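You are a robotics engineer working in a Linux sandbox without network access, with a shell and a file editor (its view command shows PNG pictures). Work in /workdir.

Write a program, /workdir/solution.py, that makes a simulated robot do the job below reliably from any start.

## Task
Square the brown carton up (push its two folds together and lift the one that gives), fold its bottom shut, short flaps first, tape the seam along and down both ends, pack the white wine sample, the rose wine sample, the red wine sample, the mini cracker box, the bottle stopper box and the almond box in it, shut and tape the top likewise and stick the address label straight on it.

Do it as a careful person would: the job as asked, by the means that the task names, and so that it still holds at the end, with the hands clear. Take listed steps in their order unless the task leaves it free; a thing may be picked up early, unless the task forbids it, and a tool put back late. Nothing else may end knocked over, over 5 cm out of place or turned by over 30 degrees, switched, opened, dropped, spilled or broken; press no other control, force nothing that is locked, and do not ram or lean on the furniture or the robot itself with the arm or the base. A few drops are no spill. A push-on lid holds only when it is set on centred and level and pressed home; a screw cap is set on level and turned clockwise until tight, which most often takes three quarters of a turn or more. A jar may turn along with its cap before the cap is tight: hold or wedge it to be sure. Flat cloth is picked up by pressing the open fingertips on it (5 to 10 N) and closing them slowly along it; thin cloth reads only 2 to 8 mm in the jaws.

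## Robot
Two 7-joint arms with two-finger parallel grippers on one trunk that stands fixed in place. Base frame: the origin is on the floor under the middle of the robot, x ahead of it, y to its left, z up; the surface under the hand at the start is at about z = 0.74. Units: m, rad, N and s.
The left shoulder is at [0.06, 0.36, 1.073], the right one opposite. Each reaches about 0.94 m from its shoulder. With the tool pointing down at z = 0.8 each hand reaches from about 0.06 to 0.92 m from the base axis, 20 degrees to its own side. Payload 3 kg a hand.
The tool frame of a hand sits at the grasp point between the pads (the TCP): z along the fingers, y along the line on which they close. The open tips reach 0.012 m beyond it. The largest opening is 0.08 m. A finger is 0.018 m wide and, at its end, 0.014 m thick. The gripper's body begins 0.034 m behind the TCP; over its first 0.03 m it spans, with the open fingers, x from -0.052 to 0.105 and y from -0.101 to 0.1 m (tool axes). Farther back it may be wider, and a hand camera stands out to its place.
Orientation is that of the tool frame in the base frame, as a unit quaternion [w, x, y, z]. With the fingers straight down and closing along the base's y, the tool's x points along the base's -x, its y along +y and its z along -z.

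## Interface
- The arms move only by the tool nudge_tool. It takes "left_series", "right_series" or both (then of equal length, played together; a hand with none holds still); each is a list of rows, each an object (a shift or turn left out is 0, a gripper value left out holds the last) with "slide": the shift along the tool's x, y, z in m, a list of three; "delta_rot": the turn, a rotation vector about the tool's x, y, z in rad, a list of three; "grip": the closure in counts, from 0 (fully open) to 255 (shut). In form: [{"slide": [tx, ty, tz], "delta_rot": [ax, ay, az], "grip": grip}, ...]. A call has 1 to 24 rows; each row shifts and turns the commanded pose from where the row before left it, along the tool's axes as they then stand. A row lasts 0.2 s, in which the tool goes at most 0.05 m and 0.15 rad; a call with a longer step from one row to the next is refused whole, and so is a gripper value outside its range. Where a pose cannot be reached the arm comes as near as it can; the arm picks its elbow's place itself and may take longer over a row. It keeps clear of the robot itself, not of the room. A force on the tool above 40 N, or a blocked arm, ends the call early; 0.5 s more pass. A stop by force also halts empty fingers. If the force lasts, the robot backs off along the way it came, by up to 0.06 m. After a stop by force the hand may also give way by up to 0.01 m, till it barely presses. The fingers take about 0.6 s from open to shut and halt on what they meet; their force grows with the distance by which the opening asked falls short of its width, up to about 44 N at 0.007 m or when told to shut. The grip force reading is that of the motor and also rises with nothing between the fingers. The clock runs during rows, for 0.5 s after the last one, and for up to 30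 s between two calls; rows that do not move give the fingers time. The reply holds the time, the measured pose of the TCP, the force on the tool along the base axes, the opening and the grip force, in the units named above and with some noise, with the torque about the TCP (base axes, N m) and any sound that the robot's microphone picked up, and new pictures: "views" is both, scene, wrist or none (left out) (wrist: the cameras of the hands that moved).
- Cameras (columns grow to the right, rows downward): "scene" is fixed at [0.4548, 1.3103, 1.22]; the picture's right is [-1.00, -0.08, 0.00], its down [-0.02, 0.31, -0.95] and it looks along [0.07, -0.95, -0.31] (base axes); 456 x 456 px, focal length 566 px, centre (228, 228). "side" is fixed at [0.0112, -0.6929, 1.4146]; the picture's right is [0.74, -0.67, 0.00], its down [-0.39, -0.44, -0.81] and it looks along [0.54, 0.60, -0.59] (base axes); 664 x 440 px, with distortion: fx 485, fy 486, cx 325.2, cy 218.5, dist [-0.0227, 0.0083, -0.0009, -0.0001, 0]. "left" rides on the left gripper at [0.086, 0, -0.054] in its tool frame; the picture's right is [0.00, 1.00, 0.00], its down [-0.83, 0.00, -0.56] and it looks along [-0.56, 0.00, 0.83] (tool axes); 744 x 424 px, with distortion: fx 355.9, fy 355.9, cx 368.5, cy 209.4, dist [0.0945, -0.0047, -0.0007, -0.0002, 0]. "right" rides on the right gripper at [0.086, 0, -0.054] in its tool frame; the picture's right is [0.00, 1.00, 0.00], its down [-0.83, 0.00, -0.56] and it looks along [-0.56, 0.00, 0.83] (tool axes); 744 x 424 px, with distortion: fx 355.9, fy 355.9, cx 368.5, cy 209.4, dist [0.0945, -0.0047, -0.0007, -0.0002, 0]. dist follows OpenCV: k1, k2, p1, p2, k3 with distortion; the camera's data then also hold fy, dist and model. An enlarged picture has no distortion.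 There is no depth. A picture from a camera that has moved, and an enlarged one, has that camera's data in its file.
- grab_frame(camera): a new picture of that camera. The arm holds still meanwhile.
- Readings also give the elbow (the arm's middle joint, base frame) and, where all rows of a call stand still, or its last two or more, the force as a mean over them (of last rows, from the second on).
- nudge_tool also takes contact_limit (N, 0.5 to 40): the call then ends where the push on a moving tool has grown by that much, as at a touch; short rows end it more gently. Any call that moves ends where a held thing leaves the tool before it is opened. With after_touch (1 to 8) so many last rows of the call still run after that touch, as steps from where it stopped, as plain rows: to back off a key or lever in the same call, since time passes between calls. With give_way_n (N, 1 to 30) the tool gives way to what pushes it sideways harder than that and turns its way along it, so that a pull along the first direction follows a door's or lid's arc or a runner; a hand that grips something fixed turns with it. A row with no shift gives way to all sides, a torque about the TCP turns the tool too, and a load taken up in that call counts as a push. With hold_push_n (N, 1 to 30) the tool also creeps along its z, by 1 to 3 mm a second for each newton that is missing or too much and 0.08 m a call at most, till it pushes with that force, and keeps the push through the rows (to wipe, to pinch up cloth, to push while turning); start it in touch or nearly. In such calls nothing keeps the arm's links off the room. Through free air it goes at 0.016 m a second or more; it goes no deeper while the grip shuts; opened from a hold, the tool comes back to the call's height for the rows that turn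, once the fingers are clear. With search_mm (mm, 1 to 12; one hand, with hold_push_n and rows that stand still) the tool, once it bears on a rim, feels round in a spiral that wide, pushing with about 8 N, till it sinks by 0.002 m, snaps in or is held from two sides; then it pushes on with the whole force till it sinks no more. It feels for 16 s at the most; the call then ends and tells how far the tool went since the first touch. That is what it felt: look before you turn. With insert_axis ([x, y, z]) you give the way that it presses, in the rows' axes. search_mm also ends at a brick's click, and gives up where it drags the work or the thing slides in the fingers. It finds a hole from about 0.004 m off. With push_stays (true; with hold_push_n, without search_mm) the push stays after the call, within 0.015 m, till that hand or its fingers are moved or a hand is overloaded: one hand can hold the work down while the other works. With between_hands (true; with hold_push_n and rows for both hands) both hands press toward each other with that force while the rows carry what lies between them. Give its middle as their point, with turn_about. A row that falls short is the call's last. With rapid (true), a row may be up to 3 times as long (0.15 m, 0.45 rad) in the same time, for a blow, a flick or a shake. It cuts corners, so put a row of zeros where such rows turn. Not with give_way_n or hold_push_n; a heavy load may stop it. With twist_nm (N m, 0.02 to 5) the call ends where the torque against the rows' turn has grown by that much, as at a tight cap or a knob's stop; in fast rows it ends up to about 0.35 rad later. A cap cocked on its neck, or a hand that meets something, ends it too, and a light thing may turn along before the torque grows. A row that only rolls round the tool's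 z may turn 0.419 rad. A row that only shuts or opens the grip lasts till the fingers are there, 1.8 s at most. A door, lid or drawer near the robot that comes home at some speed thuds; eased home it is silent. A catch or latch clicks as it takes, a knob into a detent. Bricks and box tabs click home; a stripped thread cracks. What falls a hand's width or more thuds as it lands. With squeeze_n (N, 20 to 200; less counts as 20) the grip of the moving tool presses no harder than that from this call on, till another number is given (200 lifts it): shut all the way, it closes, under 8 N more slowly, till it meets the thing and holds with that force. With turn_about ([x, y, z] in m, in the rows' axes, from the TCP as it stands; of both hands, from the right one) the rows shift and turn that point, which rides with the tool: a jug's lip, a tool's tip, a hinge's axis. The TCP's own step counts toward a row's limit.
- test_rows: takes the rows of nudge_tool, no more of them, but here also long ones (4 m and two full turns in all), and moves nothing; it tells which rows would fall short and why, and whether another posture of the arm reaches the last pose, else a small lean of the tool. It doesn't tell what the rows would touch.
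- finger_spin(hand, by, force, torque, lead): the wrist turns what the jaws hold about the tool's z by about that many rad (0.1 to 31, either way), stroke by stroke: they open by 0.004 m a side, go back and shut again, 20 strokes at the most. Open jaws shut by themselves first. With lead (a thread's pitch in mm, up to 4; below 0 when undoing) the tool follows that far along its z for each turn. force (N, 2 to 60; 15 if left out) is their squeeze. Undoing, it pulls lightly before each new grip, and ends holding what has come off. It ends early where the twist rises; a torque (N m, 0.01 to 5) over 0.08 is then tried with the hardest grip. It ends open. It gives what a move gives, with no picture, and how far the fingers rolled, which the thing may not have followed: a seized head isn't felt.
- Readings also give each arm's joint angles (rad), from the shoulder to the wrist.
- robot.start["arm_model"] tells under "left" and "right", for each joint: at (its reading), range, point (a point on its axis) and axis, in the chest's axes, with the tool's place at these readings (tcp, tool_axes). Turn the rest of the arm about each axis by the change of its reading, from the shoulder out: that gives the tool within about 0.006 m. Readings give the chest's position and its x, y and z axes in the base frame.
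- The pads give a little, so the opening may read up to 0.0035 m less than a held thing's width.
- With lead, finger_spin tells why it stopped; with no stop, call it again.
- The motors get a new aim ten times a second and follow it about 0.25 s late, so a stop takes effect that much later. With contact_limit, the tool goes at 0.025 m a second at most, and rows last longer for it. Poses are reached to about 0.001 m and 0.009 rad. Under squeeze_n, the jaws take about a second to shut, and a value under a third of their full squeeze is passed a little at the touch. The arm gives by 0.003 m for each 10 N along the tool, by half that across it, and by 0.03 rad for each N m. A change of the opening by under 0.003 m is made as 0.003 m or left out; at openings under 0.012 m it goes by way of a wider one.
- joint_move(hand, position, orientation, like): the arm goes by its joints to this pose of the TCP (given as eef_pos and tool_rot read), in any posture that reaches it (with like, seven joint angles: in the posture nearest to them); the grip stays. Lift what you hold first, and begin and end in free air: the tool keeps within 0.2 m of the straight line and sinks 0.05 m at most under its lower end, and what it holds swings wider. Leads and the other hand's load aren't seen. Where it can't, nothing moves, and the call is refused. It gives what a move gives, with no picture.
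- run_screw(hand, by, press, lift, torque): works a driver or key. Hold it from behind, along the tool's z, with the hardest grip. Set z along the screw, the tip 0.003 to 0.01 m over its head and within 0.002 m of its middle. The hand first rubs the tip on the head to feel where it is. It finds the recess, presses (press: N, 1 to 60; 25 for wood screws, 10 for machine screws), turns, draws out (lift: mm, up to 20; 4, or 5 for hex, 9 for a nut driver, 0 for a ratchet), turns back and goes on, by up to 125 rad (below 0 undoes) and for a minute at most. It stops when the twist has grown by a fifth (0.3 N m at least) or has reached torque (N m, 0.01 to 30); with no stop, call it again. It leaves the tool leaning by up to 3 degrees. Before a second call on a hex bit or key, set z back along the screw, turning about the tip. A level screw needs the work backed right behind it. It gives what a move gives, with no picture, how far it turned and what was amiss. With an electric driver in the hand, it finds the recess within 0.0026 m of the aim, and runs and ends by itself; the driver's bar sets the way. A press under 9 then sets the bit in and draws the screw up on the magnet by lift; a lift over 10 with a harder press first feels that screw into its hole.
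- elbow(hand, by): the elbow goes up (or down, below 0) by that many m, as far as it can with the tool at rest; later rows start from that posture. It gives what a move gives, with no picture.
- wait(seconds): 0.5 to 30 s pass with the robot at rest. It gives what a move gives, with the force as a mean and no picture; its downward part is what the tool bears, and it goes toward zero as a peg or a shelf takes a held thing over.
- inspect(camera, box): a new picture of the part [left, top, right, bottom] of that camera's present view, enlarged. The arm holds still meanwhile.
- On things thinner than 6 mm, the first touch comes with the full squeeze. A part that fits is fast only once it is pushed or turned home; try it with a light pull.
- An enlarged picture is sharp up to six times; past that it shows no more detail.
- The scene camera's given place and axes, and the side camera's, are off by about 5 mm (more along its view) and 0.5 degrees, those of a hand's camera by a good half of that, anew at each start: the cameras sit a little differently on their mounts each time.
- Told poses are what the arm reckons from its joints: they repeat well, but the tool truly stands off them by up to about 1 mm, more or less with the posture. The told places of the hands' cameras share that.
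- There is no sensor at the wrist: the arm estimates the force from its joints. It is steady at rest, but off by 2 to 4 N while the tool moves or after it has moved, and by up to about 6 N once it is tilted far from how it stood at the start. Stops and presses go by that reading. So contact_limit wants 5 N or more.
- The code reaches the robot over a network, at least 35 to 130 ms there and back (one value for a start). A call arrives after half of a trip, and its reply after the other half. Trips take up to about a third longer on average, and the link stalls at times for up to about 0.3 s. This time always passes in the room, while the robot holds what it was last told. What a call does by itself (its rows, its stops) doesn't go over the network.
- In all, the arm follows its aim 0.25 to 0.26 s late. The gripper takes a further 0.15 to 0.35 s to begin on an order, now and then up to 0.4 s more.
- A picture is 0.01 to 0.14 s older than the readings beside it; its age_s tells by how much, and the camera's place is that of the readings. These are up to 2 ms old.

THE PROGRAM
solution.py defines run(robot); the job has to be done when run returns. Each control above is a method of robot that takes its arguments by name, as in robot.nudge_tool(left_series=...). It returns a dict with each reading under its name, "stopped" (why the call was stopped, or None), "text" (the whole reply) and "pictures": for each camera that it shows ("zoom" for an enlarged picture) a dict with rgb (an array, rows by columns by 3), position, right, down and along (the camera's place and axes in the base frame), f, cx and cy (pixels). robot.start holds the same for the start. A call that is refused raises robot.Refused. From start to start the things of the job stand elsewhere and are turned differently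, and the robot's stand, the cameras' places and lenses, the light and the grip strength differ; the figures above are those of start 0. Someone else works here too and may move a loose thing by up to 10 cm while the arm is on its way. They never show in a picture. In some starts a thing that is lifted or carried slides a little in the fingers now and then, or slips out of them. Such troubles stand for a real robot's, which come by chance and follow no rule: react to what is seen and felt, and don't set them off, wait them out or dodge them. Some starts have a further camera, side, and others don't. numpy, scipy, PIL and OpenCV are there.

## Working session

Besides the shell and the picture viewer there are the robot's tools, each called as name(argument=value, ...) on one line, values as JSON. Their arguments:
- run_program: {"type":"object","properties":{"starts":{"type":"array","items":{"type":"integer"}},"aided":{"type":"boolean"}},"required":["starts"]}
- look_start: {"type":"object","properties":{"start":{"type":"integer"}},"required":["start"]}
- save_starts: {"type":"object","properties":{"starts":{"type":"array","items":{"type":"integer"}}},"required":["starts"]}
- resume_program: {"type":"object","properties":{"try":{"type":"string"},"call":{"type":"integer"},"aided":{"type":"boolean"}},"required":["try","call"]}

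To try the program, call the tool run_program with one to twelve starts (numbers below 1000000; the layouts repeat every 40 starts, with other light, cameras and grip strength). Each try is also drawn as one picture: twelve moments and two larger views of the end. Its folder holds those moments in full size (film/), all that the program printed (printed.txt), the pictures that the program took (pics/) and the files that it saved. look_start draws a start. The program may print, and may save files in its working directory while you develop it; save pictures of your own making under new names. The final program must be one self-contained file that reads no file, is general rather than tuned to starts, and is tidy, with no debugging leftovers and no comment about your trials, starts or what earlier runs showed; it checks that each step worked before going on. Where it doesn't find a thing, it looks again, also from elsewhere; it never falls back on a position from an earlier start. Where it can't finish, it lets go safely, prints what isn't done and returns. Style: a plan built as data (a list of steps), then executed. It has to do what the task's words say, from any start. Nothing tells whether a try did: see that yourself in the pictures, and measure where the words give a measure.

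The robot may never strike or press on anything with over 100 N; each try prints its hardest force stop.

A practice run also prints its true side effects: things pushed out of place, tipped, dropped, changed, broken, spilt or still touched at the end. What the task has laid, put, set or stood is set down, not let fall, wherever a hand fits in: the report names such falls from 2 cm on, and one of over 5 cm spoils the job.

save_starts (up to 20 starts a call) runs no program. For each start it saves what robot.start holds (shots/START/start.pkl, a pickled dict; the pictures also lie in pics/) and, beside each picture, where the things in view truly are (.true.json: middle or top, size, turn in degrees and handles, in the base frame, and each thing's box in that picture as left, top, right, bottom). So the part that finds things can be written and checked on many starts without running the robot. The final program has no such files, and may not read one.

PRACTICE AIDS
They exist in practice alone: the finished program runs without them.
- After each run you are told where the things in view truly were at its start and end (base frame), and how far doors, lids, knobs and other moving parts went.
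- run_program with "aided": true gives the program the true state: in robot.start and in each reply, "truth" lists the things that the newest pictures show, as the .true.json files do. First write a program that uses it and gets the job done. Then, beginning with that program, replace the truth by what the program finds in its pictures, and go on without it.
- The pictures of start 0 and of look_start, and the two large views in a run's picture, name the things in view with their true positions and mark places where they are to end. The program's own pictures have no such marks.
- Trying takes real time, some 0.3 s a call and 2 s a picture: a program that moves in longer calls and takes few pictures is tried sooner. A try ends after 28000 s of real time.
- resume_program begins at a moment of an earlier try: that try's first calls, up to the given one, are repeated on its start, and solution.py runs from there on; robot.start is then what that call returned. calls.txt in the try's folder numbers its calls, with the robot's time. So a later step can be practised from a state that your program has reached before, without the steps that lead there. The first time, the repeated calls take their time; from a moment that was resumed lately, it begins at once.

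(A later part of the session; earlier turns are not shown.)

run_program(starts=[12,25,16,6,68,2,5,10,11,13], aided=true)

```text
start 12: the program ran to its end; ended at 1262 s after 659 calls; force stops 0; side effects: none; picture: runs/100_start12/film.png
truly, at the start (base frame, m): brown carton middle [0.576, -0.108, 0.742], turned 36.0 degrees; white wine sample middle [0.45, 0.222, 0.758], turned 32.0 degrees; brown carton inside top [0.602, -0.144, 0.828], turned 36.0 degrees; rose wine sample middle [0.638, 0.168, 0.758], turned 15.0 degrees; red wine sample middle [0.487, 0.447, 0.758], turned -178.0 degrees; mini cracker box middle [0.471, 0.326, 0.757], turned 137.0 degrees; bottle stopper box middle [0.475, 0.136, 0.756], turned -169.0 degrees; almond box middle [0.582, 0.255, 0.755], turned -163.0 degrees; address label middle [0.599, -0.545, 0.815], turned -54.0 degrees; brown carton left bottom flap middle [0.6, -0.201, 0.749], turned to 0.0 degrees (shut 90.0, open 0.0); red tape gun middle [0.619, -0.336, 0.769], turned -11.0 degrees; brown carton left wall middle [0.547, -0.129, 0.749], turned to 2.0 degrees (shut 90.0, open 0.0); brown carton front bottom flap middle [0.631, -0.184, 0.742], turned to 0.0 degrees (shut 90.0, open 0.0); brown carton left top flap middle [0.494, -0.056, 0.749], turned to 0.0 degrees (shut 90.0, open 0.0); brown carton front top flap middle [0.52, -0.032, 0.742], turned to 0.0 degrees (shut 90.0, open 0.0); brown carton back top flap middle [0.658, 0.068, 0.752], turned to 0.0 degrees (shut 90.0, open 0.0)
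truly, at the end (base frame, m): brown carton middle [0.529, 0.255, 0.792], turned 0.0 degrees; white wine sample middle [0.626, 0.148, 0.765], turned -90.0 degrees; brown carton inside top [0.528, 0.168, 0.748], turned 0.0 degrees; rose wine sample middle [0.429, 0.148, 0.765], turned -91.0 degrees; red wine sample middle [0.59, 0.15, 0.765], turned 90.0 degrees; mini cracker box middle [0.468, 0.148, 0.764], turned 89.0 degrees; bottle stopper box middle [0.53, 0.148, 0.759], turned -90.0 degrees; almond box middle [0.529, 0.149, 0.79], turned 89.0 degrees; address label middle [0.535, 0.126, 0.845], turned -91.0 degrees; brown carton front top flap middle [0.528, 0.212, 0.843], turned to 90.2 degrees (shut 90.0, open 0.0); brown carton left top flap middle [0.45, 0.169, 0.839], turned to 89.9 degrees (shut 90.0, open 0.0); label feeder middle [0.62, -0.53, 0.777], turned -54.0 degrees
truly, parts that move: brown carton left bottom flap turns from 90 (shut) to 0 (open) degrees: 0 at the start, 0 to 121.4 on the way, 89.7 at the end; brown carton left wall turns from 90 (shut) to 0 (open) degrees: 2 at the start, 2 to 112.7 on the way, 89.9 at the end; brown carton front bottom flap turns from 90 (shut) to 0 (open) degrees: 0 at the start, -1.4 to 90.3 on the way, 90 at the end; brown carton left top flap turns from 90 (shut) to 0 (open) degrees: 0 at the start, -1.4 to 118.2 on the way, 89.9 at the end; brown carton front top flap turns from 90 (shut) to 0 (open) degrees: 0 at the start, -1.5 to 90.3 on the way, 90.2 at the end; brown carton back top flap turns from 90 (shut) to 0 (open) degrees: 0 at the start, 0 to 90.3 on the way, 90.2 at the end; brown carton right top flap turns from 90 (shut) to 0 (open) degrees: -0 at the start, -0.1 to 120 on the way, 89.9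 at the end; brown carton back wall turns from 90 (shut) to 0 (open) degrees: 178 at the start, 45 to 178 on the way, 90.1 at the end
tape the bottom: stopped in row 15 (right hand): the held thing left the tool; the commanded pose is now the measured one

start 25: the program ran to its end; ended at 1238 s after 617 calls; force stops 0; side effects: none; picture: runs/100_start25/film.png
truly, at the start (base frame, m): brown carton middle [0.607, -0.066, 0.742], turned -97.0 degrees; white wine sample middle [0.54, 0.101, 0.758], turned -17.0 degrees; brown carton inside top [0.563, -0.061, 0.828], turned -97.0 degrees; rose wine sample middle [0.849, 0.259, 0.758], turned -9.0 degrees; red wine sample middle [0.805, -0.175, 0.758], turned 164.0 degrees; mini cracker box middle [0.688, 0.286, 0.757], turned -72.0 degrees; bottle stopper box middle [0.76, 0.26, 0.756], turned 82.0 degrees; almond box middle [0.839, 0.16, 0.755], turned -3.0 degrees; address label middle [0.576, -0.612, 0.815], turned -97.0 degrees; brown carton back wall middle [0.587, -0.235, 0.752], turned to 178.0 degrees (shut 90.0, open 0.0); brown carton back bottom flap middle [0.493, -0.224, 0.752], turned to 0.0 degrees (shut 90.0, open 0.0); brown carton right wall middle [0.582, -0.27, 0.745], turned to 2.0 degrees (shut 90.0, open 0.0); brown carton right bottom flap middle [0.493, -0.259, 0.745], turned to -0.0 degrees (shut 90.0, open 0.0); brown carton back top flap middle [0.68, -0.246, 0.752], turned to 0.0 degrees (shut 90.0, open 0.0); brown carton front bottom flap middle [0.514, -0.055, 0.742], turned to 0.0 degrees (shut 90.0, open 0.0); brown carton left wall middle [0.611, -0.032, 0.749], turned to 2.0 degrees (shut 90.0, open 0.0)
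truly, at the end (base frame, m): brown carton middle [0.604, 0.215, 0.792], turned -6.0 degrees; white wine sample middle [0.69, 0.1, 0.765], turned -94.0 degrees; brown carton inside top [0.595, 0.129, 0.748], turned -6.0 degrees; red wine sample middle [0.654, 0.104, 0.765], turned 86.0 degrees; mini cracker box middle [0.535, 0.117, 0.764], turned -97.0 degrees; address label middle [0.601, 0.085, 0.845], turned -97.0 degrees; red tape gun middle [0.58, -0.458, 0.769], turned -7.0 degrees; label feeder middle [0.602, -0.615, 0.777], turned -97.0 degrees; brown carton front top flap middle [0.6, 0.172, 0.843], turned to 90.2 degrees (shut 90.0, open 0.0)
truly, parts that move: brown carton back wall turns from 90 (shut) to 0 (open) degrees: 178 at the start, 46.3 to 178 on the way, 90.4 at the end; brown carton back bottom flap turns from 90 (shut) to 0 (open) degrees: 0 at the start, -2.8 to 90.2 on the way, 90 at the end; brown carton right wall turns from 90 (shut) to 0 (open) degrees: 2 at the start, 2 to 133.7 on the way, 89.6 at the end; brown carton right bottom flap turns from 90 (shut) to 0 (open) degrees: -0 at the start, -0 to 118.3 on the way, 89.7 at the end; brown carton back top flap turns from 90 (shut) to 0 (open) degrees: 0 at the start, 0 to 90.3 on the way, 90.2 at the end; brown carton front bottom flap turns from 90 (shut) to 0 (open) degrees: 0 at the start, -1.5 to 90.2 on the way, 90 at the end; brown carton left wall turns from 90 (shut) to 0 (open) degrees: 2 at the start, 2 to 111.6 on the way, 89.6 at the end; brown carton right top flap turns from 90 (shut) to 0 (open) degrees: -0 at the start, -0 to 120.4 on the way, 89.9 at the end
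tape the bottom: stopped in row 18 (right hand): the held thing left the tool; the commanded pose is now the measured one

start 16: the program ran to its end; ended at 1106 s after 553 calls; force stops 1, the hardest at 42 N; side effects: none; picture: runs/100_start16/film.png
truly, at the start (base frame, m): brown carton middle [0.501, 0.098, 0.742], turned -88.0 degrees; white wine sample middle [0.402, 0.272, 0.758], turned -129.0 degrees; brown carton inside top [0.456, 0.097, 0.828], turned -88.0 degrees; rose wine sample middle [0.474, 0.468, 0.758], turned -44.0 degrees; red wine sample middle [0.742, 0.32, 0.758], turned -12.0 degrees; mini cracker box middle [0.34, 0.404, 0.757], turned -63.0 degrees; bottle stopper box middle [0.481, 0.262, 0.756], turned 91.0 degrees; almond box middle [0.669, 0.414, 0.755], turned -38.0 degrees; address label middle [0.552, -0.445, 0.815], turned -88.0 degrees; brown carton back top flap middle [0.6, -0.068, 0.752], turned to 0.0 degrees (shut 90.0, open 0.0); brown carton back wall middle [0.506, -0.071, 0.752], turned to 178.0 degrees (shut 90.0, open 0.0); brown carton front top flap middle [0.594, 0.101, 0.742], turned to 0.0 degrees (shut 90.0, open 0.0); brown carton left top flap middle [0.589, 0.136, 0.749], turned to 0.0 degrees (shut 90.0, open 0.0); brown carton right wall middle [0.507, -0.107, 0.745], turned to 2.0 degrees (shut 90.0, open 0.0); brown carton left bottom flap middle [0.41, 0.131, 0.749], turned to 0.0 degrees (shut 90.0, open 0.0); brown carton left wall middle [0.5, 0.134, 0.749], turned to 2.0 degrees (shut 90.0, open 0.0)
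truly, at the end (base frame, m): brown carton middle [0.537, 0.275, 0.792], turned 0.0 degrees; white wine sample middle [0.634, 0.17, 0.765], turned 91.0 degrees; brown carton inside top [0.537, 0.189, 0.748], turned 0.0 degrees; rose wine sample middle [0.439, 0.169, 0.765], turned -89.0 degrees; red wine sample middle [0.598, 0.172, 0.765], turned 91.0 degrees; mini cracker box middle [0.478, 0.17, 0.764], turned -89.0 degrees; bottle stopper box middle [0.54, 0.172, 0.759], turned 91.0 degrees; almond box middle [0.538, 0.172, 0.79], turned -89.0 degrees; address label middle [0.543, 0.146, 0.845], turned -89.0 degrees; brown carton front top flap middle [0.537, 0.232, 0.843], turned to 90.2 degrees (shut 90.0, open 0.0); label feeder middle [0.578, -0.444, 0.777], turned -88.0 degrees; brown carton left top flap middle [0.459, 0.188, 0.839], turned to 89.9 degrees (shut 90.0, open 0.0); red tape gun middle [0.532, -0.291, 0.769], turned 2.0 degrees; brown carton left wall middle [0.416, 0.188, 0.792], turned to 89.9 degrees (shut 90.0, open 0.0); brown carton back top flap middle [0.538, 0.145, 0.843], turned to 90.2 degrees (shut 90.0, open 0.0); brown carton right top flap middle [0.616, 0.189, 0.839], turned to 89.9 degrees (shut 90.0, open 0.0)
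truly, parts that move: brown carton back top flap turns from 90 (shut) to 0 (open) degrees: 0 at the start, 0 to 90.3 on the way, 90.2 at the end; brown carton back wall turns from 90 (shut) to 0 (open) degrees: 178 at the start, 45 to 178 on the way, 90.1 at the end; brown carton front top flap turns from 90 (shut) to 0 (open) degrees: 0 at the start, -2.1 to 90.3 on the way, 90.2 at the end; brown carton left top flap turns from 90 (shut) to 0 (open) degrees: 0 at the start, -1.5 to 120.7 on the way, 89.9 at the end; brown carton right wall turns from 90 (shut) to 0 (open) degrees: 2 at the start, 2 to 135 on the way, 89.9 at the end; brown carton left bottom flap turns from 90 (shut) to 0 (open) degrees: 0 at the start, 0 to 120.8 on the way, 89.7 at the end; brown carton left wall turns from 90 (shut) to 0 (open) degrees: 2 at the start, 2 to 112.8 on the way, 89.9 at the end; brown carton back bottom flap turns from 90 (shut) to 0 (open) degrees: 0 at the start, -3 to 90.3 on the way, 90 at the end
square the carton up: stopped in row 24 (right hand): the force on the tool passed its limit at 42 N (the readings are from after the stop); the commanded pose is now the measured one

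start 6: the program ran to its end; ended at 1069 s after 543 calls; force stops 0; side effects: none; picture: runs/100_start6/film.png
truly, at the start (base frame, m): brown carton middle [0.545, 0.004, 0.742], turned -122.0 degrees; white wine sample middle [0.583, 0.234, 0.758], turned -27.0 degrees; brown carton inside top [0.508, 0.028, 0.828], turned -122.0 degrees; rose wine sample middle [0.735, -0.094, 0.758], turned 94.0 degrees; red wine sample middle [0.808, 0.113, 0.758], turned 161.0 degrees; mini cracker box middle [0.616, 0.308, 0.757], turned -4.0 degrees; bottle stopper box middle [0.731, 0.337, 0.756], turned 98.0 degrees; almond box middle [0.82, 0.248, 0.755], turned 151.0 degrees; address label middle [0.528, -0.539, 0.815], turned -127.0 degrees; brown carton back top flap middle [0.534, -0.189, 0.752], turned to 0.0 degrees (shut 90.0, open 0.0); brown carton back wall middle [0.455, -0.139, 0.752], turned to 178.0 degrees (shut 90.0, open 0.0); red tape gun middle [0.532, -0.358, 0.769], turned -6.0 degrees; brown carton front top flap middle [0.625, -0.046, 0.742], turned to 0.0 degrees (shut 90.0, open 0.0); brown carton back bottom flap middle [0.375, -0.089, 0.752], turned to 0.0 degrees (shut 90.0, open 0.0); brown carton right bottom flap middle [0.36, -0.121, 0.745], turned to -0.0 degrees (shut 90.0, open 0.0); brown carton left top flap middle [0.64, -0.014, 0.749], turned to 0.0 degrees (shut 90.0, open 0.0)
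truly, at the end (base frame, m): brown carton middle [0.571, 0.246, 0.792], turned 0.0 degrees; white wine sample middle [0.667, 0.139, 0.765], turned -90.0 degrees; brown carton inside top [0.571, 0.16, 0.748], turned 0.0 degrees; rose wine sample middle [0.47, 0.14, 0.765], turned 89.0 degrees; red wine sample middle [0.631, 0.14, 0.765], turned -90.0 degrees; mini cracker box middle [0.509, 0.138, 0.764], turned -91.0 degrees; bottle stopper box middle [0.572, 0.137, 0.759], turned -90.0 degrees; almond box middle [0.57, 0.139, 0.79], turned 90.0 degrees; address label middle [0.577, 0.117, 0.845], turned -89.0 degrees; label feeder middle [0.549, -0.555, 0.777], turned -127.0 degrees; red tape gun middle [0.535, -0.36, 0.769], turned -6.0 degrees; brown carton front top flap middle [0.571, 0.203, 0.843], turned to 90.2 degrees (shut 90.0, open 0.0); brown carton left top flap middle [0.492, 0.16, 0.839], turned to 89.9 degrees (shut 90.0, open 0.0)
truly, parts that move: brown carton back top flap turns from 90 (shut) to 0 (open) degrees: 0 at the start, 0 to 90.3 on the way, 90.2 at the end; brown carton back wall turns from 90 (shut) to 0 (open) degrees: 178 at the start, 45.4 to 178 on the way, 90.1 at the end; brown carton front top flap turns from 90 (shut) to 0 (open) degrees: 0 at the start, -0.7 to 90.3 on the way, 90.2 at the end; brown carton back bottom flap turns from 90 (shut) to 0 (open) degrees: 0 at the start, -2.8 to 90.3 on the way, 90 at the end; brown carton right bottom flap turns from 90 (shut) to 0 (open) degrees: -0 at the start, -0 to 118.8 on the way, 89.7 at the end; brown carton left top flap turns from 90 (shut) to 0 (open) degrees: 0 at the start, -1.4 to 120.1 on the way, 89.9 at the end; brown carton right top flap turns from 90 (shut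) to 0 (open) degrees: -0 at the start, -0.1 to 121.3 on the way, 89.9 at the end; brown carton right wall turns from 90 (shut) to 0 (open) degrees: 2 at the start, 2 to 134.6 on the way, 89.9 at the end

start 68: the program ran to its end; ended at 1272 s after 644 calls; force stops 0; side effects: none; picture: runs/100_start68/film.png
truly, at the start (base frame, m): brown carton middle [0.573, -0.004, 0.742], turned -21.0 degrees; white wine sample middle [0.663, 0.487, 0.758], turned -134.0 degrees; brown carton inside top [0.557, -0.046, 0.828], turned -21.0 degrees; rose wine sample middle [0.696, 0.252, 0.758], turned 155.0 degrees; red wine sample middle [0.757, 0.353, 0.758], turned 122.0 degrees; mini cracker box middle [0.556, 0.279, 0.757], turned 60.0 degrees; bottle stopper box middle [0.44, 0.164, 0.756], turned -57.0 degrees; almond box middle [0.48, 0.442, 0.755], turned -49.0 degrees; address label middle [0.649, -0.495, 0.815], turned -88.0 degrees; brown carton back bottom flap middle [0.697, -0.154, 0.752], turned to 0.0 degrees (shut 90.0, open 0.0); brown carton front bottom flap middle [0.539, -0.092, 0.742], turned to 0.0 degrees (shut 90.0, open 0.0); brown carton left bottom flap middle [0.508, -0.075, 0.749], turned to 0.0 degrees (shut 90.0, open 0.0); brown carton back wall middle [0.732, -0.066, 0.752], turned to 178.0 degrees (shut 90.0, open 0.0); brown carton left wall middle [0.541, 0.008, 0.749], turned to 2.0 degrees (shut 90.0, open 0.0); brown carton right bottom flap middle [0.732, -0.163, 0.745], turned to -0.0 degrees (shut 90.0, open 0.0); brown carton back top flap middle [0.766, 0.021, 0.752], turned to 0.0 degrees (shut 90.0, open 0.0)
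truly, at the end (base frame, m): brown carton middle [0.545, 0.275, 0.792], turned 1.0 degrees; white wine sample middle [0.643, 0.17, 0.765], turned 91.0 degrees; brown carton inside top [0.546, 0.188, 0.748], turned 1.0 degrees; rose wine sample middle [0.447, 0.168, 0.765], turned 91.0 degrees; red wine sample middle [0.607, 0.17, 0.765], turned -89.0 degrees; mini cracker box middle [0.486, 0.168, 0.764], turned -89.0 degrees; bottle stopper box middle [0.548, 0.17, 0.759], turned -89.0 degrees; almond box middle [0.546, 0.17, 0.79], turned -89.0 degrees; address label middle [0.556, 0.146, 0.845], turned -88.0 degrees; brown carton front top flap middle [0.546, 0.232, 0.843], turned to 90.2 degrees (shut 90.0, open 0.0); brown carton left top flap middle [0.468, 0.187, 0.839], turned to 89.9 degrees (shut 90.0, open 0.0); brown carton left wall middle [0.425, 0.186, 0.792], turned to 89.9 degrees (shut 90.0, open 0.0); label feeder middle [0.675, -0.494, 0.777], turned -88.0 degrees
truly, parts that move: brown carton back bottom flap turns from 90 (shut) to 0 (open) degrees: 0 at the start, -2.8 to 90.3 on the way, 90 at the end; brown carton front bottom flap turns from 90 (shut) to 0 (open) degrees: 0 at the start, -1.4 to 90.3 on the way, 90 at the end; brown carton left bottom flap turns from 90 (shut) to 0 (open) degrees: 0 at the start, 0 to 120.7 on the way, 89.7 at the end; brown carton back wall turns from 90 (shut) to 0 (open) degrees: 178 at the start, 45 to 178 on the way, 90.1 at the end; brown carton left wall turns from 90 (shut) to 0 (open) degrees: 2 at the start, 2 to 113.7 on the way, 89.9 at the end; brown carton right bottom flap turns from 90 (shut) to 0 (open) degrees: -0 at the start, -0.1 to 117.8 on the way, 89.7 at the end; brown carton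 back top flap turns from 90 (shut) to 0 (open) degrees: 0 at the start, -0.4 to 90.2 on the way, 90.1 at the end; brown carton left top flap turns from 90 (shut) to 0 (open) degrees: 0 at the start, -1.4 to 121.1 on the way, 89.9 at the end
tape the bottom: the tape gun has slid in the hand

start 2: the program ran to its end; ended at 1130 s after 558 calls; force stops 1, the hardest at 40 N; side effects: none; picture: runs/100_start2/film.png
truly, at the start (base frame, m): brown carton middle [0.613, 0.074, 0.742], turned -88.0 degrees; white wine sample middle [0.78, 0.258, 0.758], turned -103.0 degrees; brown carton inside top [0.568, 0.073, 0.828], turned -88.0 degrees; rose wine sample middle [0.692, 0.31, 0.758], turned -144.0 degrees; red wine sample middle [0.553, 0.422, 0.758], turned 131.0 degrees; mini cracker box middle [0.817, 0.355, 0.757], turned 162.0 degrees; bottle stopper box middle [0.897, 0.231, 0.756], turned -149.0 degrees; almond box middle [0.844, 0.14, 0.755], turned -107.0 degrees; address label middle [0.508, -0.448, 0.815], turned -98.0 degrees; brown carton right top flap middle [0.708, -0.128, 0.745], turned to -0.0 degrees (shut 90.0, open 0.0); red tape gun middle [0.583, -0.296, 0.769], turned -6.0 degrees; brown carton back wall middle [0.618, -0.096, 0.752], turned to 178.0 degrees (shut 90.0, open 0.0); brown carton back top flap middle [0.711, -0.093, 0.752], turned to 0.0 degrees (shut 90.0, open 0.0); brown carton right bottom flap middle [0.529, -0.133, 0.745], turned to -0.0 degrees (shut 90.0, open 0.0); brown carton back bottom flap middle [0.524, -0.098, 0.752], turned to 0.0 degrees (shut 90.0, open 0.0); brown carton front top flap middle [0.707, 0.077, 0.742], turned to 0.0 degrees (shut 90.0, open 0.0)
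truly, at the end (base frame, m): brown carton middle [0.541, 0.242, 0.792], turned -7.0 degrees; white wine sample middle [0.627, 0.124, 0.765], turned 86.0 degrees; brown carton inside top [0.531, 0.156, 0.748], turned -7.0 degrees; rose wine sample middle [0.434, 0.151, 0.765], turned 82.0 degrees; red wine sample middle [0.591, 0.129, 0.765], turned 86.0 degrees; mini cracker box middle [0.472, 0.144, 0.764], turned 82.0 degrees; bottle stopper box middle [0.533, 0.137, 0.759], turned 84.0 degrees; almond box middle [0.531, 0.137, 0.79], turned 83.0 degrees; address label middle [0.532, 0.113, 0.845], turned -95.0 degrees; label feeder middle [0.534, -0.452, 0.777], turned -98.0 degrees; brown carton front top flap middle [0.536, 0.199, 0.843], turned to 90.2 degrees (shut 90.0, open 0.0); brown carton left top flap middle [0.453, 0.165, 0.839], turned to 89.9 degrees (shut 90.0, open 0.0); red tape gun middle [0.584, -0.296, 0.769], turned -6.0 degrees
truly, parts that move: brown carton right top flap turns from 90 (shut) to 0 (open) degrees: -0 at the start, -0 to 120.5 on the way, 89.9 at the end; brown carton back wall turns from 90 (shut) to 0 (open) degrees: 178 at the start, 45 to 178 on the way, 90.1 at the end; brown carton back top flap turns from 90 (shut) to 0 (open) degrees: 0 at the start, -0.1 to 90.3 on the way, 90.2 at the end; brown carton right bottom flap turns from 90 (shut) to 0 (open) degrees: -0 at the start, -0 to 119.3 on the way, 89.7 at the end; brown carton back bottom flap turns from 90 (shut) to 0 (open) degrees: 0 at the start, -2.9 to 90.2 on the way, 90 at the end; brown carton front top flap turns from 90 (shut) to 0 (open) degrees: 0 at the start, -1.5 to 90.3 on the way, 90.2 at the end; brown carton right wall turns from 90 (shut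) to 0 (open) degrees: 2 at the start, 2 to 135 on the way, 89.9 at the end; brown carton left wall turns from 90 (shut) to 0 (open) degrees: 2 at the start, 2 to 114.2 on the way, 89.9 at the end
stick the label on: stopped in row 4 (right hand): the force on the tool passed its limit at 40 N (the readings are from after the stop); the commanded pose is now the measured one

start 5: the program ran to its end; ended at 1110 s after 554 calls; force stops 0; side effects: none; picture: runs/100_start5/film.png
truly, at the start (base frame, m): brown carton middle [0.606, 0.149, 0.742], turned -78.0 degrees; white wine sample middle [0.471, 0.411, 0.758], turned -72.0 degrees; brown carton inside top [0.563, 0.139, 0.828], turned -78.0 degrees; rose wine sample middle [0.709, 0.468, 0.758], turned -19.0 degrees; red wine sample middle [0.872, 0.068, 0.758], turned -150.0 degrees; mini cracker box middle [0.793, 0.328, 0.757], turned 31.0 degrees; bottle stopper box middle [0.814, 0.17, 0.756], turned -12.0 degrees; almond box middle [0.584, 0.495, 0.755], turned 56.0 degrees; address label middle [0.757, -0.42, 0.815], turned -95.0 degrees; brown carton back bottom flap middle [0.552, -0.037, 0.752], turned to 0.0 degrees (shut 90.0, open 0.0); brown carton right bottom flap middle [0.563, -0.071, 0.745], turned to -0.0 degrees (shut 90.0, open 0.0); brown carton left bottom flap middle [0.511, 0.164, 0.749], turned to 0.0 degrees (shut 90.0, open 0.0); brown carton left wall middle [0.599, 0.183, 0.749], turned to 2.0 degrees (shut 90.0, open 0.0); brown carton front bottom flap middle [0.515, 0.128, 0.742], turned to 0.0 degrees (shut 90.0, open 0.0); brown carton back wall middle [0.643, -0.017, 0.752], turned to 178.0 degrees (shut 90.0, open 0.0); brown carton left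 top flap middle [0.687, 0.202, 0.749], turned to 0.0 degrees (shut 90.0, open 0.0)
truly, at the end (base frame, m): brown carton middle [0.568, 0.244, 0.792], turned -2.0 degrees; brown carton inside top [0.565, 0.157, 0.748], turned -2.0 degrees; rose wine sample middle [0.466, 0.14, 0.765], turned -92.0 degrees; red wine sample middle [0.625, 0.135, 0.765], turned 89.0 degrees; mini cracker box middle [0.505, 0.14, 0.764], turned -92.0 degrees; bottle stopper box middle [0.566, 0.137, 0.759], turned 88.0 degrees; address label middle [0.571, 0.115, 0.845], turned -90.0 degrees; brown carton front top flap middle [0.567, 0.2, 0.843], turned to 90.2 degrees (shut 90.0, open 0.0); brown carton left top flap middle [0.487, 0.159, 0.839], turned to 89.9 degrees (shut 90.0, open 0.0)
truly, parts that move: brown carton back bottom flap turns from 90 (shut) to 0 (open) degrees: 0 at the start, -2.7 to 90.3 on the way, 90 at the end; brown carton right bottom flap turns from 90 (shut) to 0 (open) degrees: -0 at the start, -0 to 119.5 on the way, 89.7 at the end; brown carton left bottom flap turns from 90 (shut) to 0 (open) degrees: 0 at the start, 0 to 120.9 on the way, 89.7 at the end; brown carton left wall turns from 90 (shut) to 0 (open) degrees: 2 at the start, 2 to 113.1 on the way, 89.9 at the end; brown carton front bottom flap turns from 90 (shut) to 0 (open) degrees: 0 at the start, -1.5 to 90.3 on the way, 90 at the end; brown carton back wall turns from 90 (shut) to 0 (open) degrees: 178 at the start, 45 to 178 on the way, 90.1 at the end; brown carton left top flap turns from 90 (shut) to 0 (open) degrees: 0 at the start, -1.5 to 119.6 on the way, 89.9 at the end; brown carton front top flap turns from 90 (shut) to 0 (open) degrees: 0 at the start, -1.5 to 90.3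 on the way, 90.2 at the end
tape the bottom: stopped in row 7 (right hand): the held thing left the tool; the commanded pose is now the measured one

start 10: the program ran to its end; ended at 984 s after 502 calls; force stops 0; side effects: none; picture: runs/100_start10/film.png
truly, at the start (base frame, m): brown carton middle [0.6, 0.193, 0.742], turned -102.0 degrees; white wine sample middle [0.585, 0.413, 0.758], turned 132.0 degrees; brown carton inside top [0.556, 0.202, 0.828], turned -102.0 degrees; rose wine sample middle [0.789, 0.319, 0.758], turned -13.0 degrees; red wine sample middle [0.835, 0.215, 0.758], turned 99.0 degrees; mini cracker box middle [0.615, 0.526, 0.757], turned -178.0 degrees; bottle stopper box middle [0.717, 0.44, 0.756], turned -85.0 degrees; almond box middle [0.839, 0.38, 0.755], turned -177.0 degrees; address label middle [0.45, -0.366, 0.815], turned -101.0 degrees; brown carton right bottom flap middle [0.47, 0.011, 0.745], turned to -0.0 degrees (shut 90.0, open 0.0); brown carton back bottom flap middle [0.473, 0.046, 0.752], turned to 0.0 degrees (shut 90.0, open 0.0); brown carton back wall middle [0.565, 0.027, 0.752], turned to 178.0 degrees (shut 90.0, open 0.0); red tape gun middle [0.522, -0.204, 0.769], turned -20.0 degrees; brown carton back top flap middle [0.657, 0.008, 0.752], turned to 0.0 degrees (shut 90.0, open 0.0); brown carton front bottom flap middle [0.508, 0.212, 0.742], turned to 0.0 degrees (shut 90.0, open 0.0); brown carton left bottom flap middle [0.519, 0.246, 0.749], turned to 0.0 degrees (shut 90.0, open 0.0)
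truly, at the end (base frame, m): brown carton middle [0.566, 0.251, 0.792], turned 0.0 degrees; white wine sample middle [0.662, 0.142, 0.765], turned 90.0 degrees; brown carton inside top [0.566, 0.164, 0.748], turned 0.0 degrees; rose wine sample middle [0.466, 0.144, 0.765], turned -90.0 degrees; red wine sample middle [0.626, 0.145, 0.765], turned 90.0 degrees; mini cracker box middle [0.505, 0.144, 0.764], turned 90.0 degrees; bottle stopper box middle [0.567, 0.143, 0.759], turned 90.0 degrees; almond box middle [0.565, 0.144, 0.79], turned 90.0 degrees; address label middle [0.575, 0.12, 0.845], turned -90.0 degrees; label feeder middle [0.475, -0.371, 0.777], turned -101.0 degrees; brown carton front top flap middle [0.566, 0.207, 0.843], turned to 90.2 degrees (shut 90.0, open 0.0); brown carton left top flap middle [0.488, 0.164, 0.839], turned to 89.9 degrees (shut 90.0, open 0.0)
truly, parts that move: brown carton right bottom flap turns from 90 (shut) to 0 (open) degrees: -0 at the start, -0 to 119 on the way, 89.7 at the end; brown carton back bottom flap turns from 90 (shut) to 0 (open) degrees: 0 at the start, -2.9 to 90.3 on the way, 90 at the end; brown carton back wall turns from 90 (shut) to 0 (open) degrees: 178 at the start, 45 to 178 on the way, 90.1 at the end; brown carton back top flap turns from 90 (shut) to 0 (open) degrees: 0 at the start, 0 to 90.3 on the way, 90.2 at the end; brown carton front bottom flap turns from 90 (shut) to 0 (open) degrees: 0 at the start, -1.5 to 90.3 on the way, 90 at the end; brown carton left bottom flap turns from 90 (shut) to 0 (open) degrees: 0 at the start, 0 to 120.8 on the way, 89.7 at the end; brown carton left wall turns from 90 (shut) to 0 (open) degrees: 2 at the start, 2 to 112.1 on the way, 89.9 at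 the end; brown carton left top flap turns from 90 (shut) to 0 (open) degrees: 0 at the start, -1.5 to 119.3 on the way, 89.9 at the end

start 11: the program ran to its end; ended at 1129 s after 587 calls; force stops 0; side effects: none; picture: runs/100_start11/film.png
truly, at the start (base frame, m): brown carton middle [0.68, 0.092, 0.742], turned -111.0 degrees; white wine sample middle [0.463, 0.151, 0.758], turned -158.0 degrees; brown carton inside top [0.639, 0.108, 0.828], turned -111.0 degrees; rose wine sample middle [0.464, 0.298, 0.758], turned -112.0 degrees; red wine sample middle [0.756, 0.307, 0.758], turned 147.0 degrees; mini cracker box middle [0.665, 0.452, 0.757], turned 59.0 degrees; bottle stopper box middle [0.589, 0.305, 0.756], turned -42.0 degrees; almond box middle [0.491, 0.49, 0.755], turned 89.0 degrees; address label middle [0.658, -0.504, 0.815], turned -89.0 degrees; brown carton back wall middle [0.618, -0.066, 0.752], turned to 178.0 degrees (shut 90.0, open 0.0); brown carton right wall middle [0.605, -0.099, 0.745], turned to 2.0 degrees (shut 90.0, open 0.0); brown carton back top flap middle [0.706, -0.1, 0.752], turned to 0.0 degrees (shut 90.0, open 0.0); brown carton right top flap middle [0.689, -0.132, 0.745], turned to -0.0 degrees (shut 90.0, open 0.0); red tape gun middle [0.666, -0.283, 0.769], turned -7.0 degrees; brown carton right bottom flap middle [0.522, -0.066, 0.745], turned to -0.0 degrees (shut 90.0, open 0.0); brown carton back bottom flap middle [0.531, -0.032, 0.752], turned to 0.0 degrees (shut 90.0, open 0.0)
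truly, at the end (base frame, m): brown carton middle [0.535, 0.256, 0.792], turned 0.0 degrees; white wine sample middle [0.632, 0.15, 0.765], turned 90.0 degrees; brown carton inside top [0.534, 0.17, 0.748], turned 0.0 degrees; rose wine sample middle [0.435, 0.151, 0.765], turned 89.0 degrees; red wine sample middle [0.596, 0.15, 0.765], turned 90.0 degrees; mini cracker box middle [0.474, 0.153, 0.764], turned -91.0 degrees; bottle stopper box middle [0.536, 0.152, 0.759], turned -90.0 degrees; almond box middle [0.535, 0.152, 0.79], turned -91.0 degrees; address label middle [0.542, 0.128, 0.845], turned -90.0 degrees; brown carton front top flap middle [0.535, 0.213, 0.843], turned to 90.2 degrees (shut 90.0, open 0.0); brown carton left top flap middle [0.456, 0.17, 0.839], turned to 89.9 degrees (shut 90.0, open 0.0)
truly, parts that move: brown carton back wall turns from 90 (shut) to 0 (open) degrees: 178 at the start, 45 to 178 on the way, 90.1 at the end; brown carton right wall turns from 90 (shut) to 0 (open) degrees: 2 at the start, 2 to 135 on the way, 89.9 at the end; brown carton back top flap turns from 90 (shut) to 0 (open) degrees: 0 at the start, -0.1 to 90.3 on the way, 90.2 at the end; brown carton right top flap turns from 90 (shut) to 0 (open) degrees: -0 at the start, -0 to 121.7 on the way, 89.9 at the end; brown carton right bottom flap turns from 90 (shut) to 0 (open) degrees: -0 at the start, -0 to 120.1 on the way, 89.7 at the end; brown carton back bottom flap turns from 90 (shut) to 0 (open) degrees: 0 at the start, -2.8 to 90.3 on the way, 90 at the end; brown carton left bottom flap turns from 90 (shut) to 0 (open) degrees: 0 at the start, 0 to 119.7 on the way, 89.7 at the end; brown carton front bottom flap turns from 90 (shut) to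 0 (open) degrees: 0 at the start, -1.4 to 90.3 on the way, 90 at the end
pack the red wine sample: stopped in row 12 (left hand): the held thing left the tool; the commanded pose is now the measured one

start 13: the program ran to its end; ended at 1142 s after 552 calls; force stops 0; side effects: none; picture: runs/100_start13/film.png
truly, at the start (base frame, m): brown carton middle [0.49, 0.014, 0.742], turned -101.0 degrees; white wine sample middle [0.622, 0.412, 0.758], turned -76.0 degrees; brown carton inside top [0.446, 0.022, 0.828], turned -101.0 degrees; rose wine sample middle [0.551, 0.209, 0.758], turned -167.0 degrees; red wine sample middle [0.763, 0.368, 0.758], turned 32.0 degrees; mini cracker box middle [0.514, 0.341, 0.757], turned -121.0 degrees; bottle stopper box middle [0.831, 0.04, 0.756], turned -132.0 degrees; almond box middle [0.712, 0.182, 0.755], turned -64.0 degrees; address label middle [0.511, -0.567, 0.815], turned -114.0 degrees; brown carton back top flap middle [0.551, -0.17, 0.752], turned to 0.0 degrees (shut 90.0, open 0.0); brown carton front top flap middle [0.582, -0.003, 0.742], turned to 0.0 degrees (shut 90.0, open 0.0); brown carton back wall middle [0.459, -0.153, 0.752], turned to 178.0 degrees (shut 90.0, open 0.0); brown carton left top flap middle [0.585, 0.032, 0.749], turned to 0.0 degrees (shut 90.0, open 0.0); brown carton right wall middle [0.452, -0.188, 0.745], turned to 2.0 degrees (shut 90.0, open 0.0); brown carton left wall middle [0.497, 0.048, 0.749], turned to 2.0 degrees (shut 90.0, open 0.0); red tape gun middle [0.635, -0.343, 0.769], turned -15.0 degrees
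truly, at the end (base frame, m): brown carton middle [0.567, 0.227, 0.792], turned 0.0 degrees; white wine sample middle [0.664, 0.118, 0.765], turned 90.0 degrees; brown carton inside top [0.566, 0.141, 0.748], turned 0.0 degrees; rose wine sample middle [0.465, 0.118, 0.765], turned 89.0 degrees; red wine sample middle [0.628, 0.118, 0.765], turned -90.0 degrees; mini cracker box middle [0.504, 0.119, 0.764], turned 89.0 degrees; bottle stopper box middle [0.568, 0.121, 0.759], turned 90.0 degrees; almond box middle [0.564, 0.117, 0.79], turned -90.0 degrees; address label middle [0.576, 0.099, 0.845], turned -89.0 degrees; label feeder middle [0.535, -0.578, 0.777], turned -114.0 degrees; brown carton front top flap middle [0.566, 0.184, 0.843], turned to 90.2 degrees (shut 90.0, open 0.0); brown carton left top flap middle [0.488, 0.141, 0.839], turned to 89.9 degrees (shut 90.0, open 0.0)
truly, parts that move: brown carton back top flap turns from 90 (shut) to 0 (open) degrees: 0 at the start, -0.5 to 90.3 on the way, 90.2 at the end; brown carton front top flap turns from 90 (shut) to 0 (open) degrees: 0 at the start, -1.5 to 90.3 on the way, 90.2 at the end; brown carton back wall turns from 90 (shut) to 0 (open) degrees: 178 at the start, 45.3 to 178 on the way, 90.1 at the end; brown carton left top flap turns from 90 (shut) to 0 (open) degrees: 0 at the start, -1.4 to 120.5 on the way, 89.9 at the end; brown carton right wall turns from 90 (shut) to 0 (open) degrees: 2 at the start, 2 to 134.7 on the way, 89.9 at the end; brown carton left wall turns from 90 (shut) to 0 (open) degrees: 2 at the start, 2 to 113.2 on the way, 89.9 at the end; brown carton right top flap turns from 90 (shut) to 0 (open) degrees: -0 at the start, -0 to 120.9 on the way, 89.9 at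 the end; brown carton right bottom flap turns from 90 (shut) to 0 (open) degrees: -0 at the start, -0 to 119 on the way, 89.7 at the end
```

```bash
cd /workdir && sh tools/sum.sh 100; cat tools/sh.py; cat tools/g.sh tools/l.sh
```

```text
=== 10 NOTE flaps 0.3 0.3 L5 NOTE felt -2.1 L4 NOTE wall 5 w0.0 snap Tok/ok##... Tok/ok##... IN whi 96,-24,25 y0 t0 | ros -99,-21,25 y0 t0 | red 60,-21,25 y0 t0 | min -60,-22,24 y0 t0 | bot 1,-23,20 y0 t0 | alm 0,-22,51 y0 t0 NOTE flaps 0.2 0.1 L6 NOTE felt -1.5 L4 NOTE wall 6 w0.0 snap Tok/ok##### Tok/ok##### LABEL [ 3. -45. 2.] yaw -0.1 tilt 0 DONE
=== 11 NOTE flaps 0.3 0.2 L4 NOTE felt -1.2 L3 NOTE wall 4 w0.2 snap Tok/ok#.... Tok/ok##... 
  !591 (left hand): the held thing left the tool @pack,put_in,carry IN whi 96,-20,25 y0 t0 | ros -99,-21,25 y0 t0 | red 60,-21,25 y0 t0 | min -60,-19,24 y0 t0 | bot 0,-20,20 y0 t0 | alm 0,-20,51 y0 t0 NOTE flaps 0.1 0.2 L4 NOTE felt 0.1 L10 L9 NOTE wall 6 w0.2 snap Tok/ok##### Tok/ok##### LABEL [ 2. -42. 2.] yaw 0.1 tilt 0 DONE
=== 12 NOTE flaps 0.2 0.2 
  !466 (right hand): the held thing left the tool @tape_seam,fetch_gun,carry L2 NOTE felt 0.4 L4 NOTE wall 5 w0.0 snap Tok/ok##... Tok/ok##... IN whi 97,-21,25 y0 t0 | ros -99,-21,25 y0 t0 | red 61,-19,25 y0 t0 | min -60,-21,24 y0 t0 | bot 1,-21,19 y0 t0 | alm 0,-21,50 y0 t0 NOTE flaps 0.3 0.2 L2 NOTE felt 0.7 L4 NOTE wall 5 w0.0 snap Tok/ok##### Tok/ok##### LABEL [ 3. -43. 2.] yaw -0.7 tilt 0 DONE
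=== 13 NOTE flaps 0.2 0.2 L6 NOTE felt -2.0 L3 NOTE wall 5 w0.0 snap Tok/ok##... Tok/ok##... IN whi 97,-23,25 y0 t0 | ros -100,-23,25 y0 t0 | red 61,-23,25 y0 t0 | min -61,-22,24 y-1 t0 | bot 1,-21,19 y0 t0 | alm -1,-25,50 y0 t0 NOTE flaps 0.2 0.1 L4 NOTE felt -1.2 L5 NOTE wall 5 w0.0 snap Tok/ok##### Tok/ok##### LABEL [ 3. -44. 2.] yaw 0.7 tilt 0 DONE
=== 16 
  !194 (right hand): the force on the tool passed its limit at 42 N  @square_up,raise_fold NOTE flaps 0.2 0.2 L4 NOTE felt -0.4 L4 NOTE wall 6 w0.2 snap Tok/ok#.... Tok/ok##... IN whi 96,-20,25 y0 t0 | ros -97,-19,25 y0 t0 | red 60,-17,25 y0 t0 | min -58,-19,24 y0 t0 | bot 2,-17,20 y0 t0 | alm 0,-18,51 y0 t0 NOTE flaps 0.1 0.1 L4 NOTE felt 0.1 L5 NOTE wall 6 w0.2 snap Tok/ok##### Tok/ok##### LABEL [ 2. -42. 2.] yaw 1
=== 2 drag NOTE flaps 0.1 0.2 L3 NOTE felt 0.6 L4 NOTE wall 6 w0.5 snap Tok/########....... Tok/ok#.... IN whi 97,-22,25 y2 t0 | ros -97,-18,25 y0 t0 | red 61,-21,25 y2 t0 | min -57,-19,24 y0 t0 | bot 2,-20,19 y0 t0 | alm 0,-20,50 y0 t0 NOTE flaps 0.1 0.3 L4 NOTE felt 0.6 L5 NOTE wall 7 w0.5 snap Tok/ok##### Tok/ok##### 
  !1026 (right hand): the force on the tool passed its limit at 40 N  @stick_label,peel_label LABEL [ -0. -44. 2.] yaw 1.8 tilt 0 DONE
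=== 25 NOTE flaps 0.2 0.1 
  !473 (right hand): the held thing left the tool @tape_seam,fetch_gun,carry L2 NOTE felt 0.7 L6 NOTE wall 6 w0.1 snap Tok/#######........ Tok/ok##... IN whi 96,-20,25 y2 t0 | ros -98,-22,25 y0 t0 | red 60,-20,25 y2 t0 | min -59,-20,24 y0 t0 | bot 0,-22,19 y0 t0 | alm 0,-21,50 y0 t0 NOTE flaps 0.2 0.1 L2 NOTE felt 1.0 L6 NOTE wall 7 w0.1 snap Tok/#######.####### Tok/ok##.## LABEL [ 5. -44. 2.] yaw -0.7 tilt 0 DONE
=== 5 NOTE flaps 0.2 0.3 
  !305 (right hand): the held thing left the tool @tape_seam,fetch_gun,carry L4 NOTE felt -0.7 L4 NOTE wall 5 w0.1 snap Tok/ok##... Tok/ok##... IN whi 95,-21,25 y0 t0 | ros -99,-21,25 y0 t0 | red 59,-21,25 y0 t0 | min -60,-20,24 y0 t0 | bot 1,-22,20 y0 t0 | alm 0,-21,51 y0 t0 NOTE flaps 0.1 0.2 L5 NOTE felt -0.1 L5 NOTE wall 6 w0.1 snap Tok/ok##### Tok/ok##### LABEL [ -0. -47. 2.] yaw 0.2 tilt 0 DONE
=== 6 NOTE flaps 0.3 0.2 L4 NOTE felt -0.9 L4 NOTE wall 5 w0.0 snap Tok/ok#.... Tok/ok##... IN whi 96,-21,25 y0 t0 | ros -100,-20,25 y0 t0 | red 60,-19,25 y0 t0 | min -61,-21,24 y-1 t0 | bot 1,-23,20 y0 t0 | alm 0,-20,51 y0 t0 NOTE flaps 0.1 0.1 L12 L5 NOTE felt -3.4 L4 NOTE wall 5 w0.0 snap Tok/ok##### Tok/ok##### LABEL [ 1. -42. 2.] yaw 0.7 tilt 0 DONE
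=== 68 NOTE flaps 0.2 0.2 h-94.0 h-96.0 
  !412 the tape gun has slid in the hand @tape_seam L4 NOTE felt -1.4 L3 NOTE wall 5 w0.0 snap h-69.0 Tok/ok#.... Tok/ok#.... IN whi 96,-21,25 y0 t0 | ros -99,-20,25 y0 t0 | red 60,-20,25 y0 t0 | min -60,-22,24 y0 t0 | bot 2,-20,19 y0 t0 | alm 0,-20,50 y0 t0 NOTE flaps 0.1 0.1 L4 NOTE felt -0.4 L4 NOTE wall 5 w0.0 snap Tok/#######.####### Tok/ok##### LABEL [ 3. -43. 2.] yaw 1.5 tilt 0 DONE
exec(open('/workdir/tools/vis.py').read())
import sys,glob
fs=sorted(glob.glob(f'/workdir/runs/{sys.argv[1]}*/pics/*zoom*.png')); fs=eval('fs['+(sys.argv[2] if len(sys.argv)>2 else ':')+']')
sheet([cv2.imread(f)[...,::-1] for f in fs],min(4,len(fs)),int(sys.argv[3]) if len(sys.argv)>3 else 270)
#!/bin/sh
# g.sh RUN_START [from-regex] [n]: recovery view of a log
d=$(ls -d /workdir/runs/$(printf %03d ${1%_*})_start${1#*_})
sed -n "/${2:-.}/,\$p" $d/log.txt | grep -E 'find|CMP [^b]|CMP bot|drag|TROU|SUPP|COMF|CRASH|Error|==|awkw|(left|right) -?1 |heard|as muc|F \[[^]]*[2-9][0-9]' | sed -E 's/ +/ /g; s/find [a-z ]+//; s/the force on the tool//; s/row .*changed by.*/T/; s/ (wine sample|box)//g' | awk '/^\. -?[0-9]/{printf "%s/%s ",substr($2,2),substr($3,2); next}{print}' | cut -c1-${W:-150} | head -${3:-40}
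#!/bin/sh
# l.sh RUN_START t0 t1 [hand-regex]: all log lines between two robot times
d=$(ls -d /workdir/runs/$(printf %03d ${1%_*})_start${1#*_}); awk -v a=$2 -v b=$3 '{t=substr($0,2)+0; if ($0 ~ /^[ .][0-9]/) on=(t>=a && t<=b); if (on) print}' $d/log.txt | grep -vE "${4:-^$}" | sed -E 's/; the comma.*//; s/the held thing left the tool/LEFT/; s/the force on the tool//; s/ +/ /g; s/\[ /[/g' | cut -c1-${W:-140}
```

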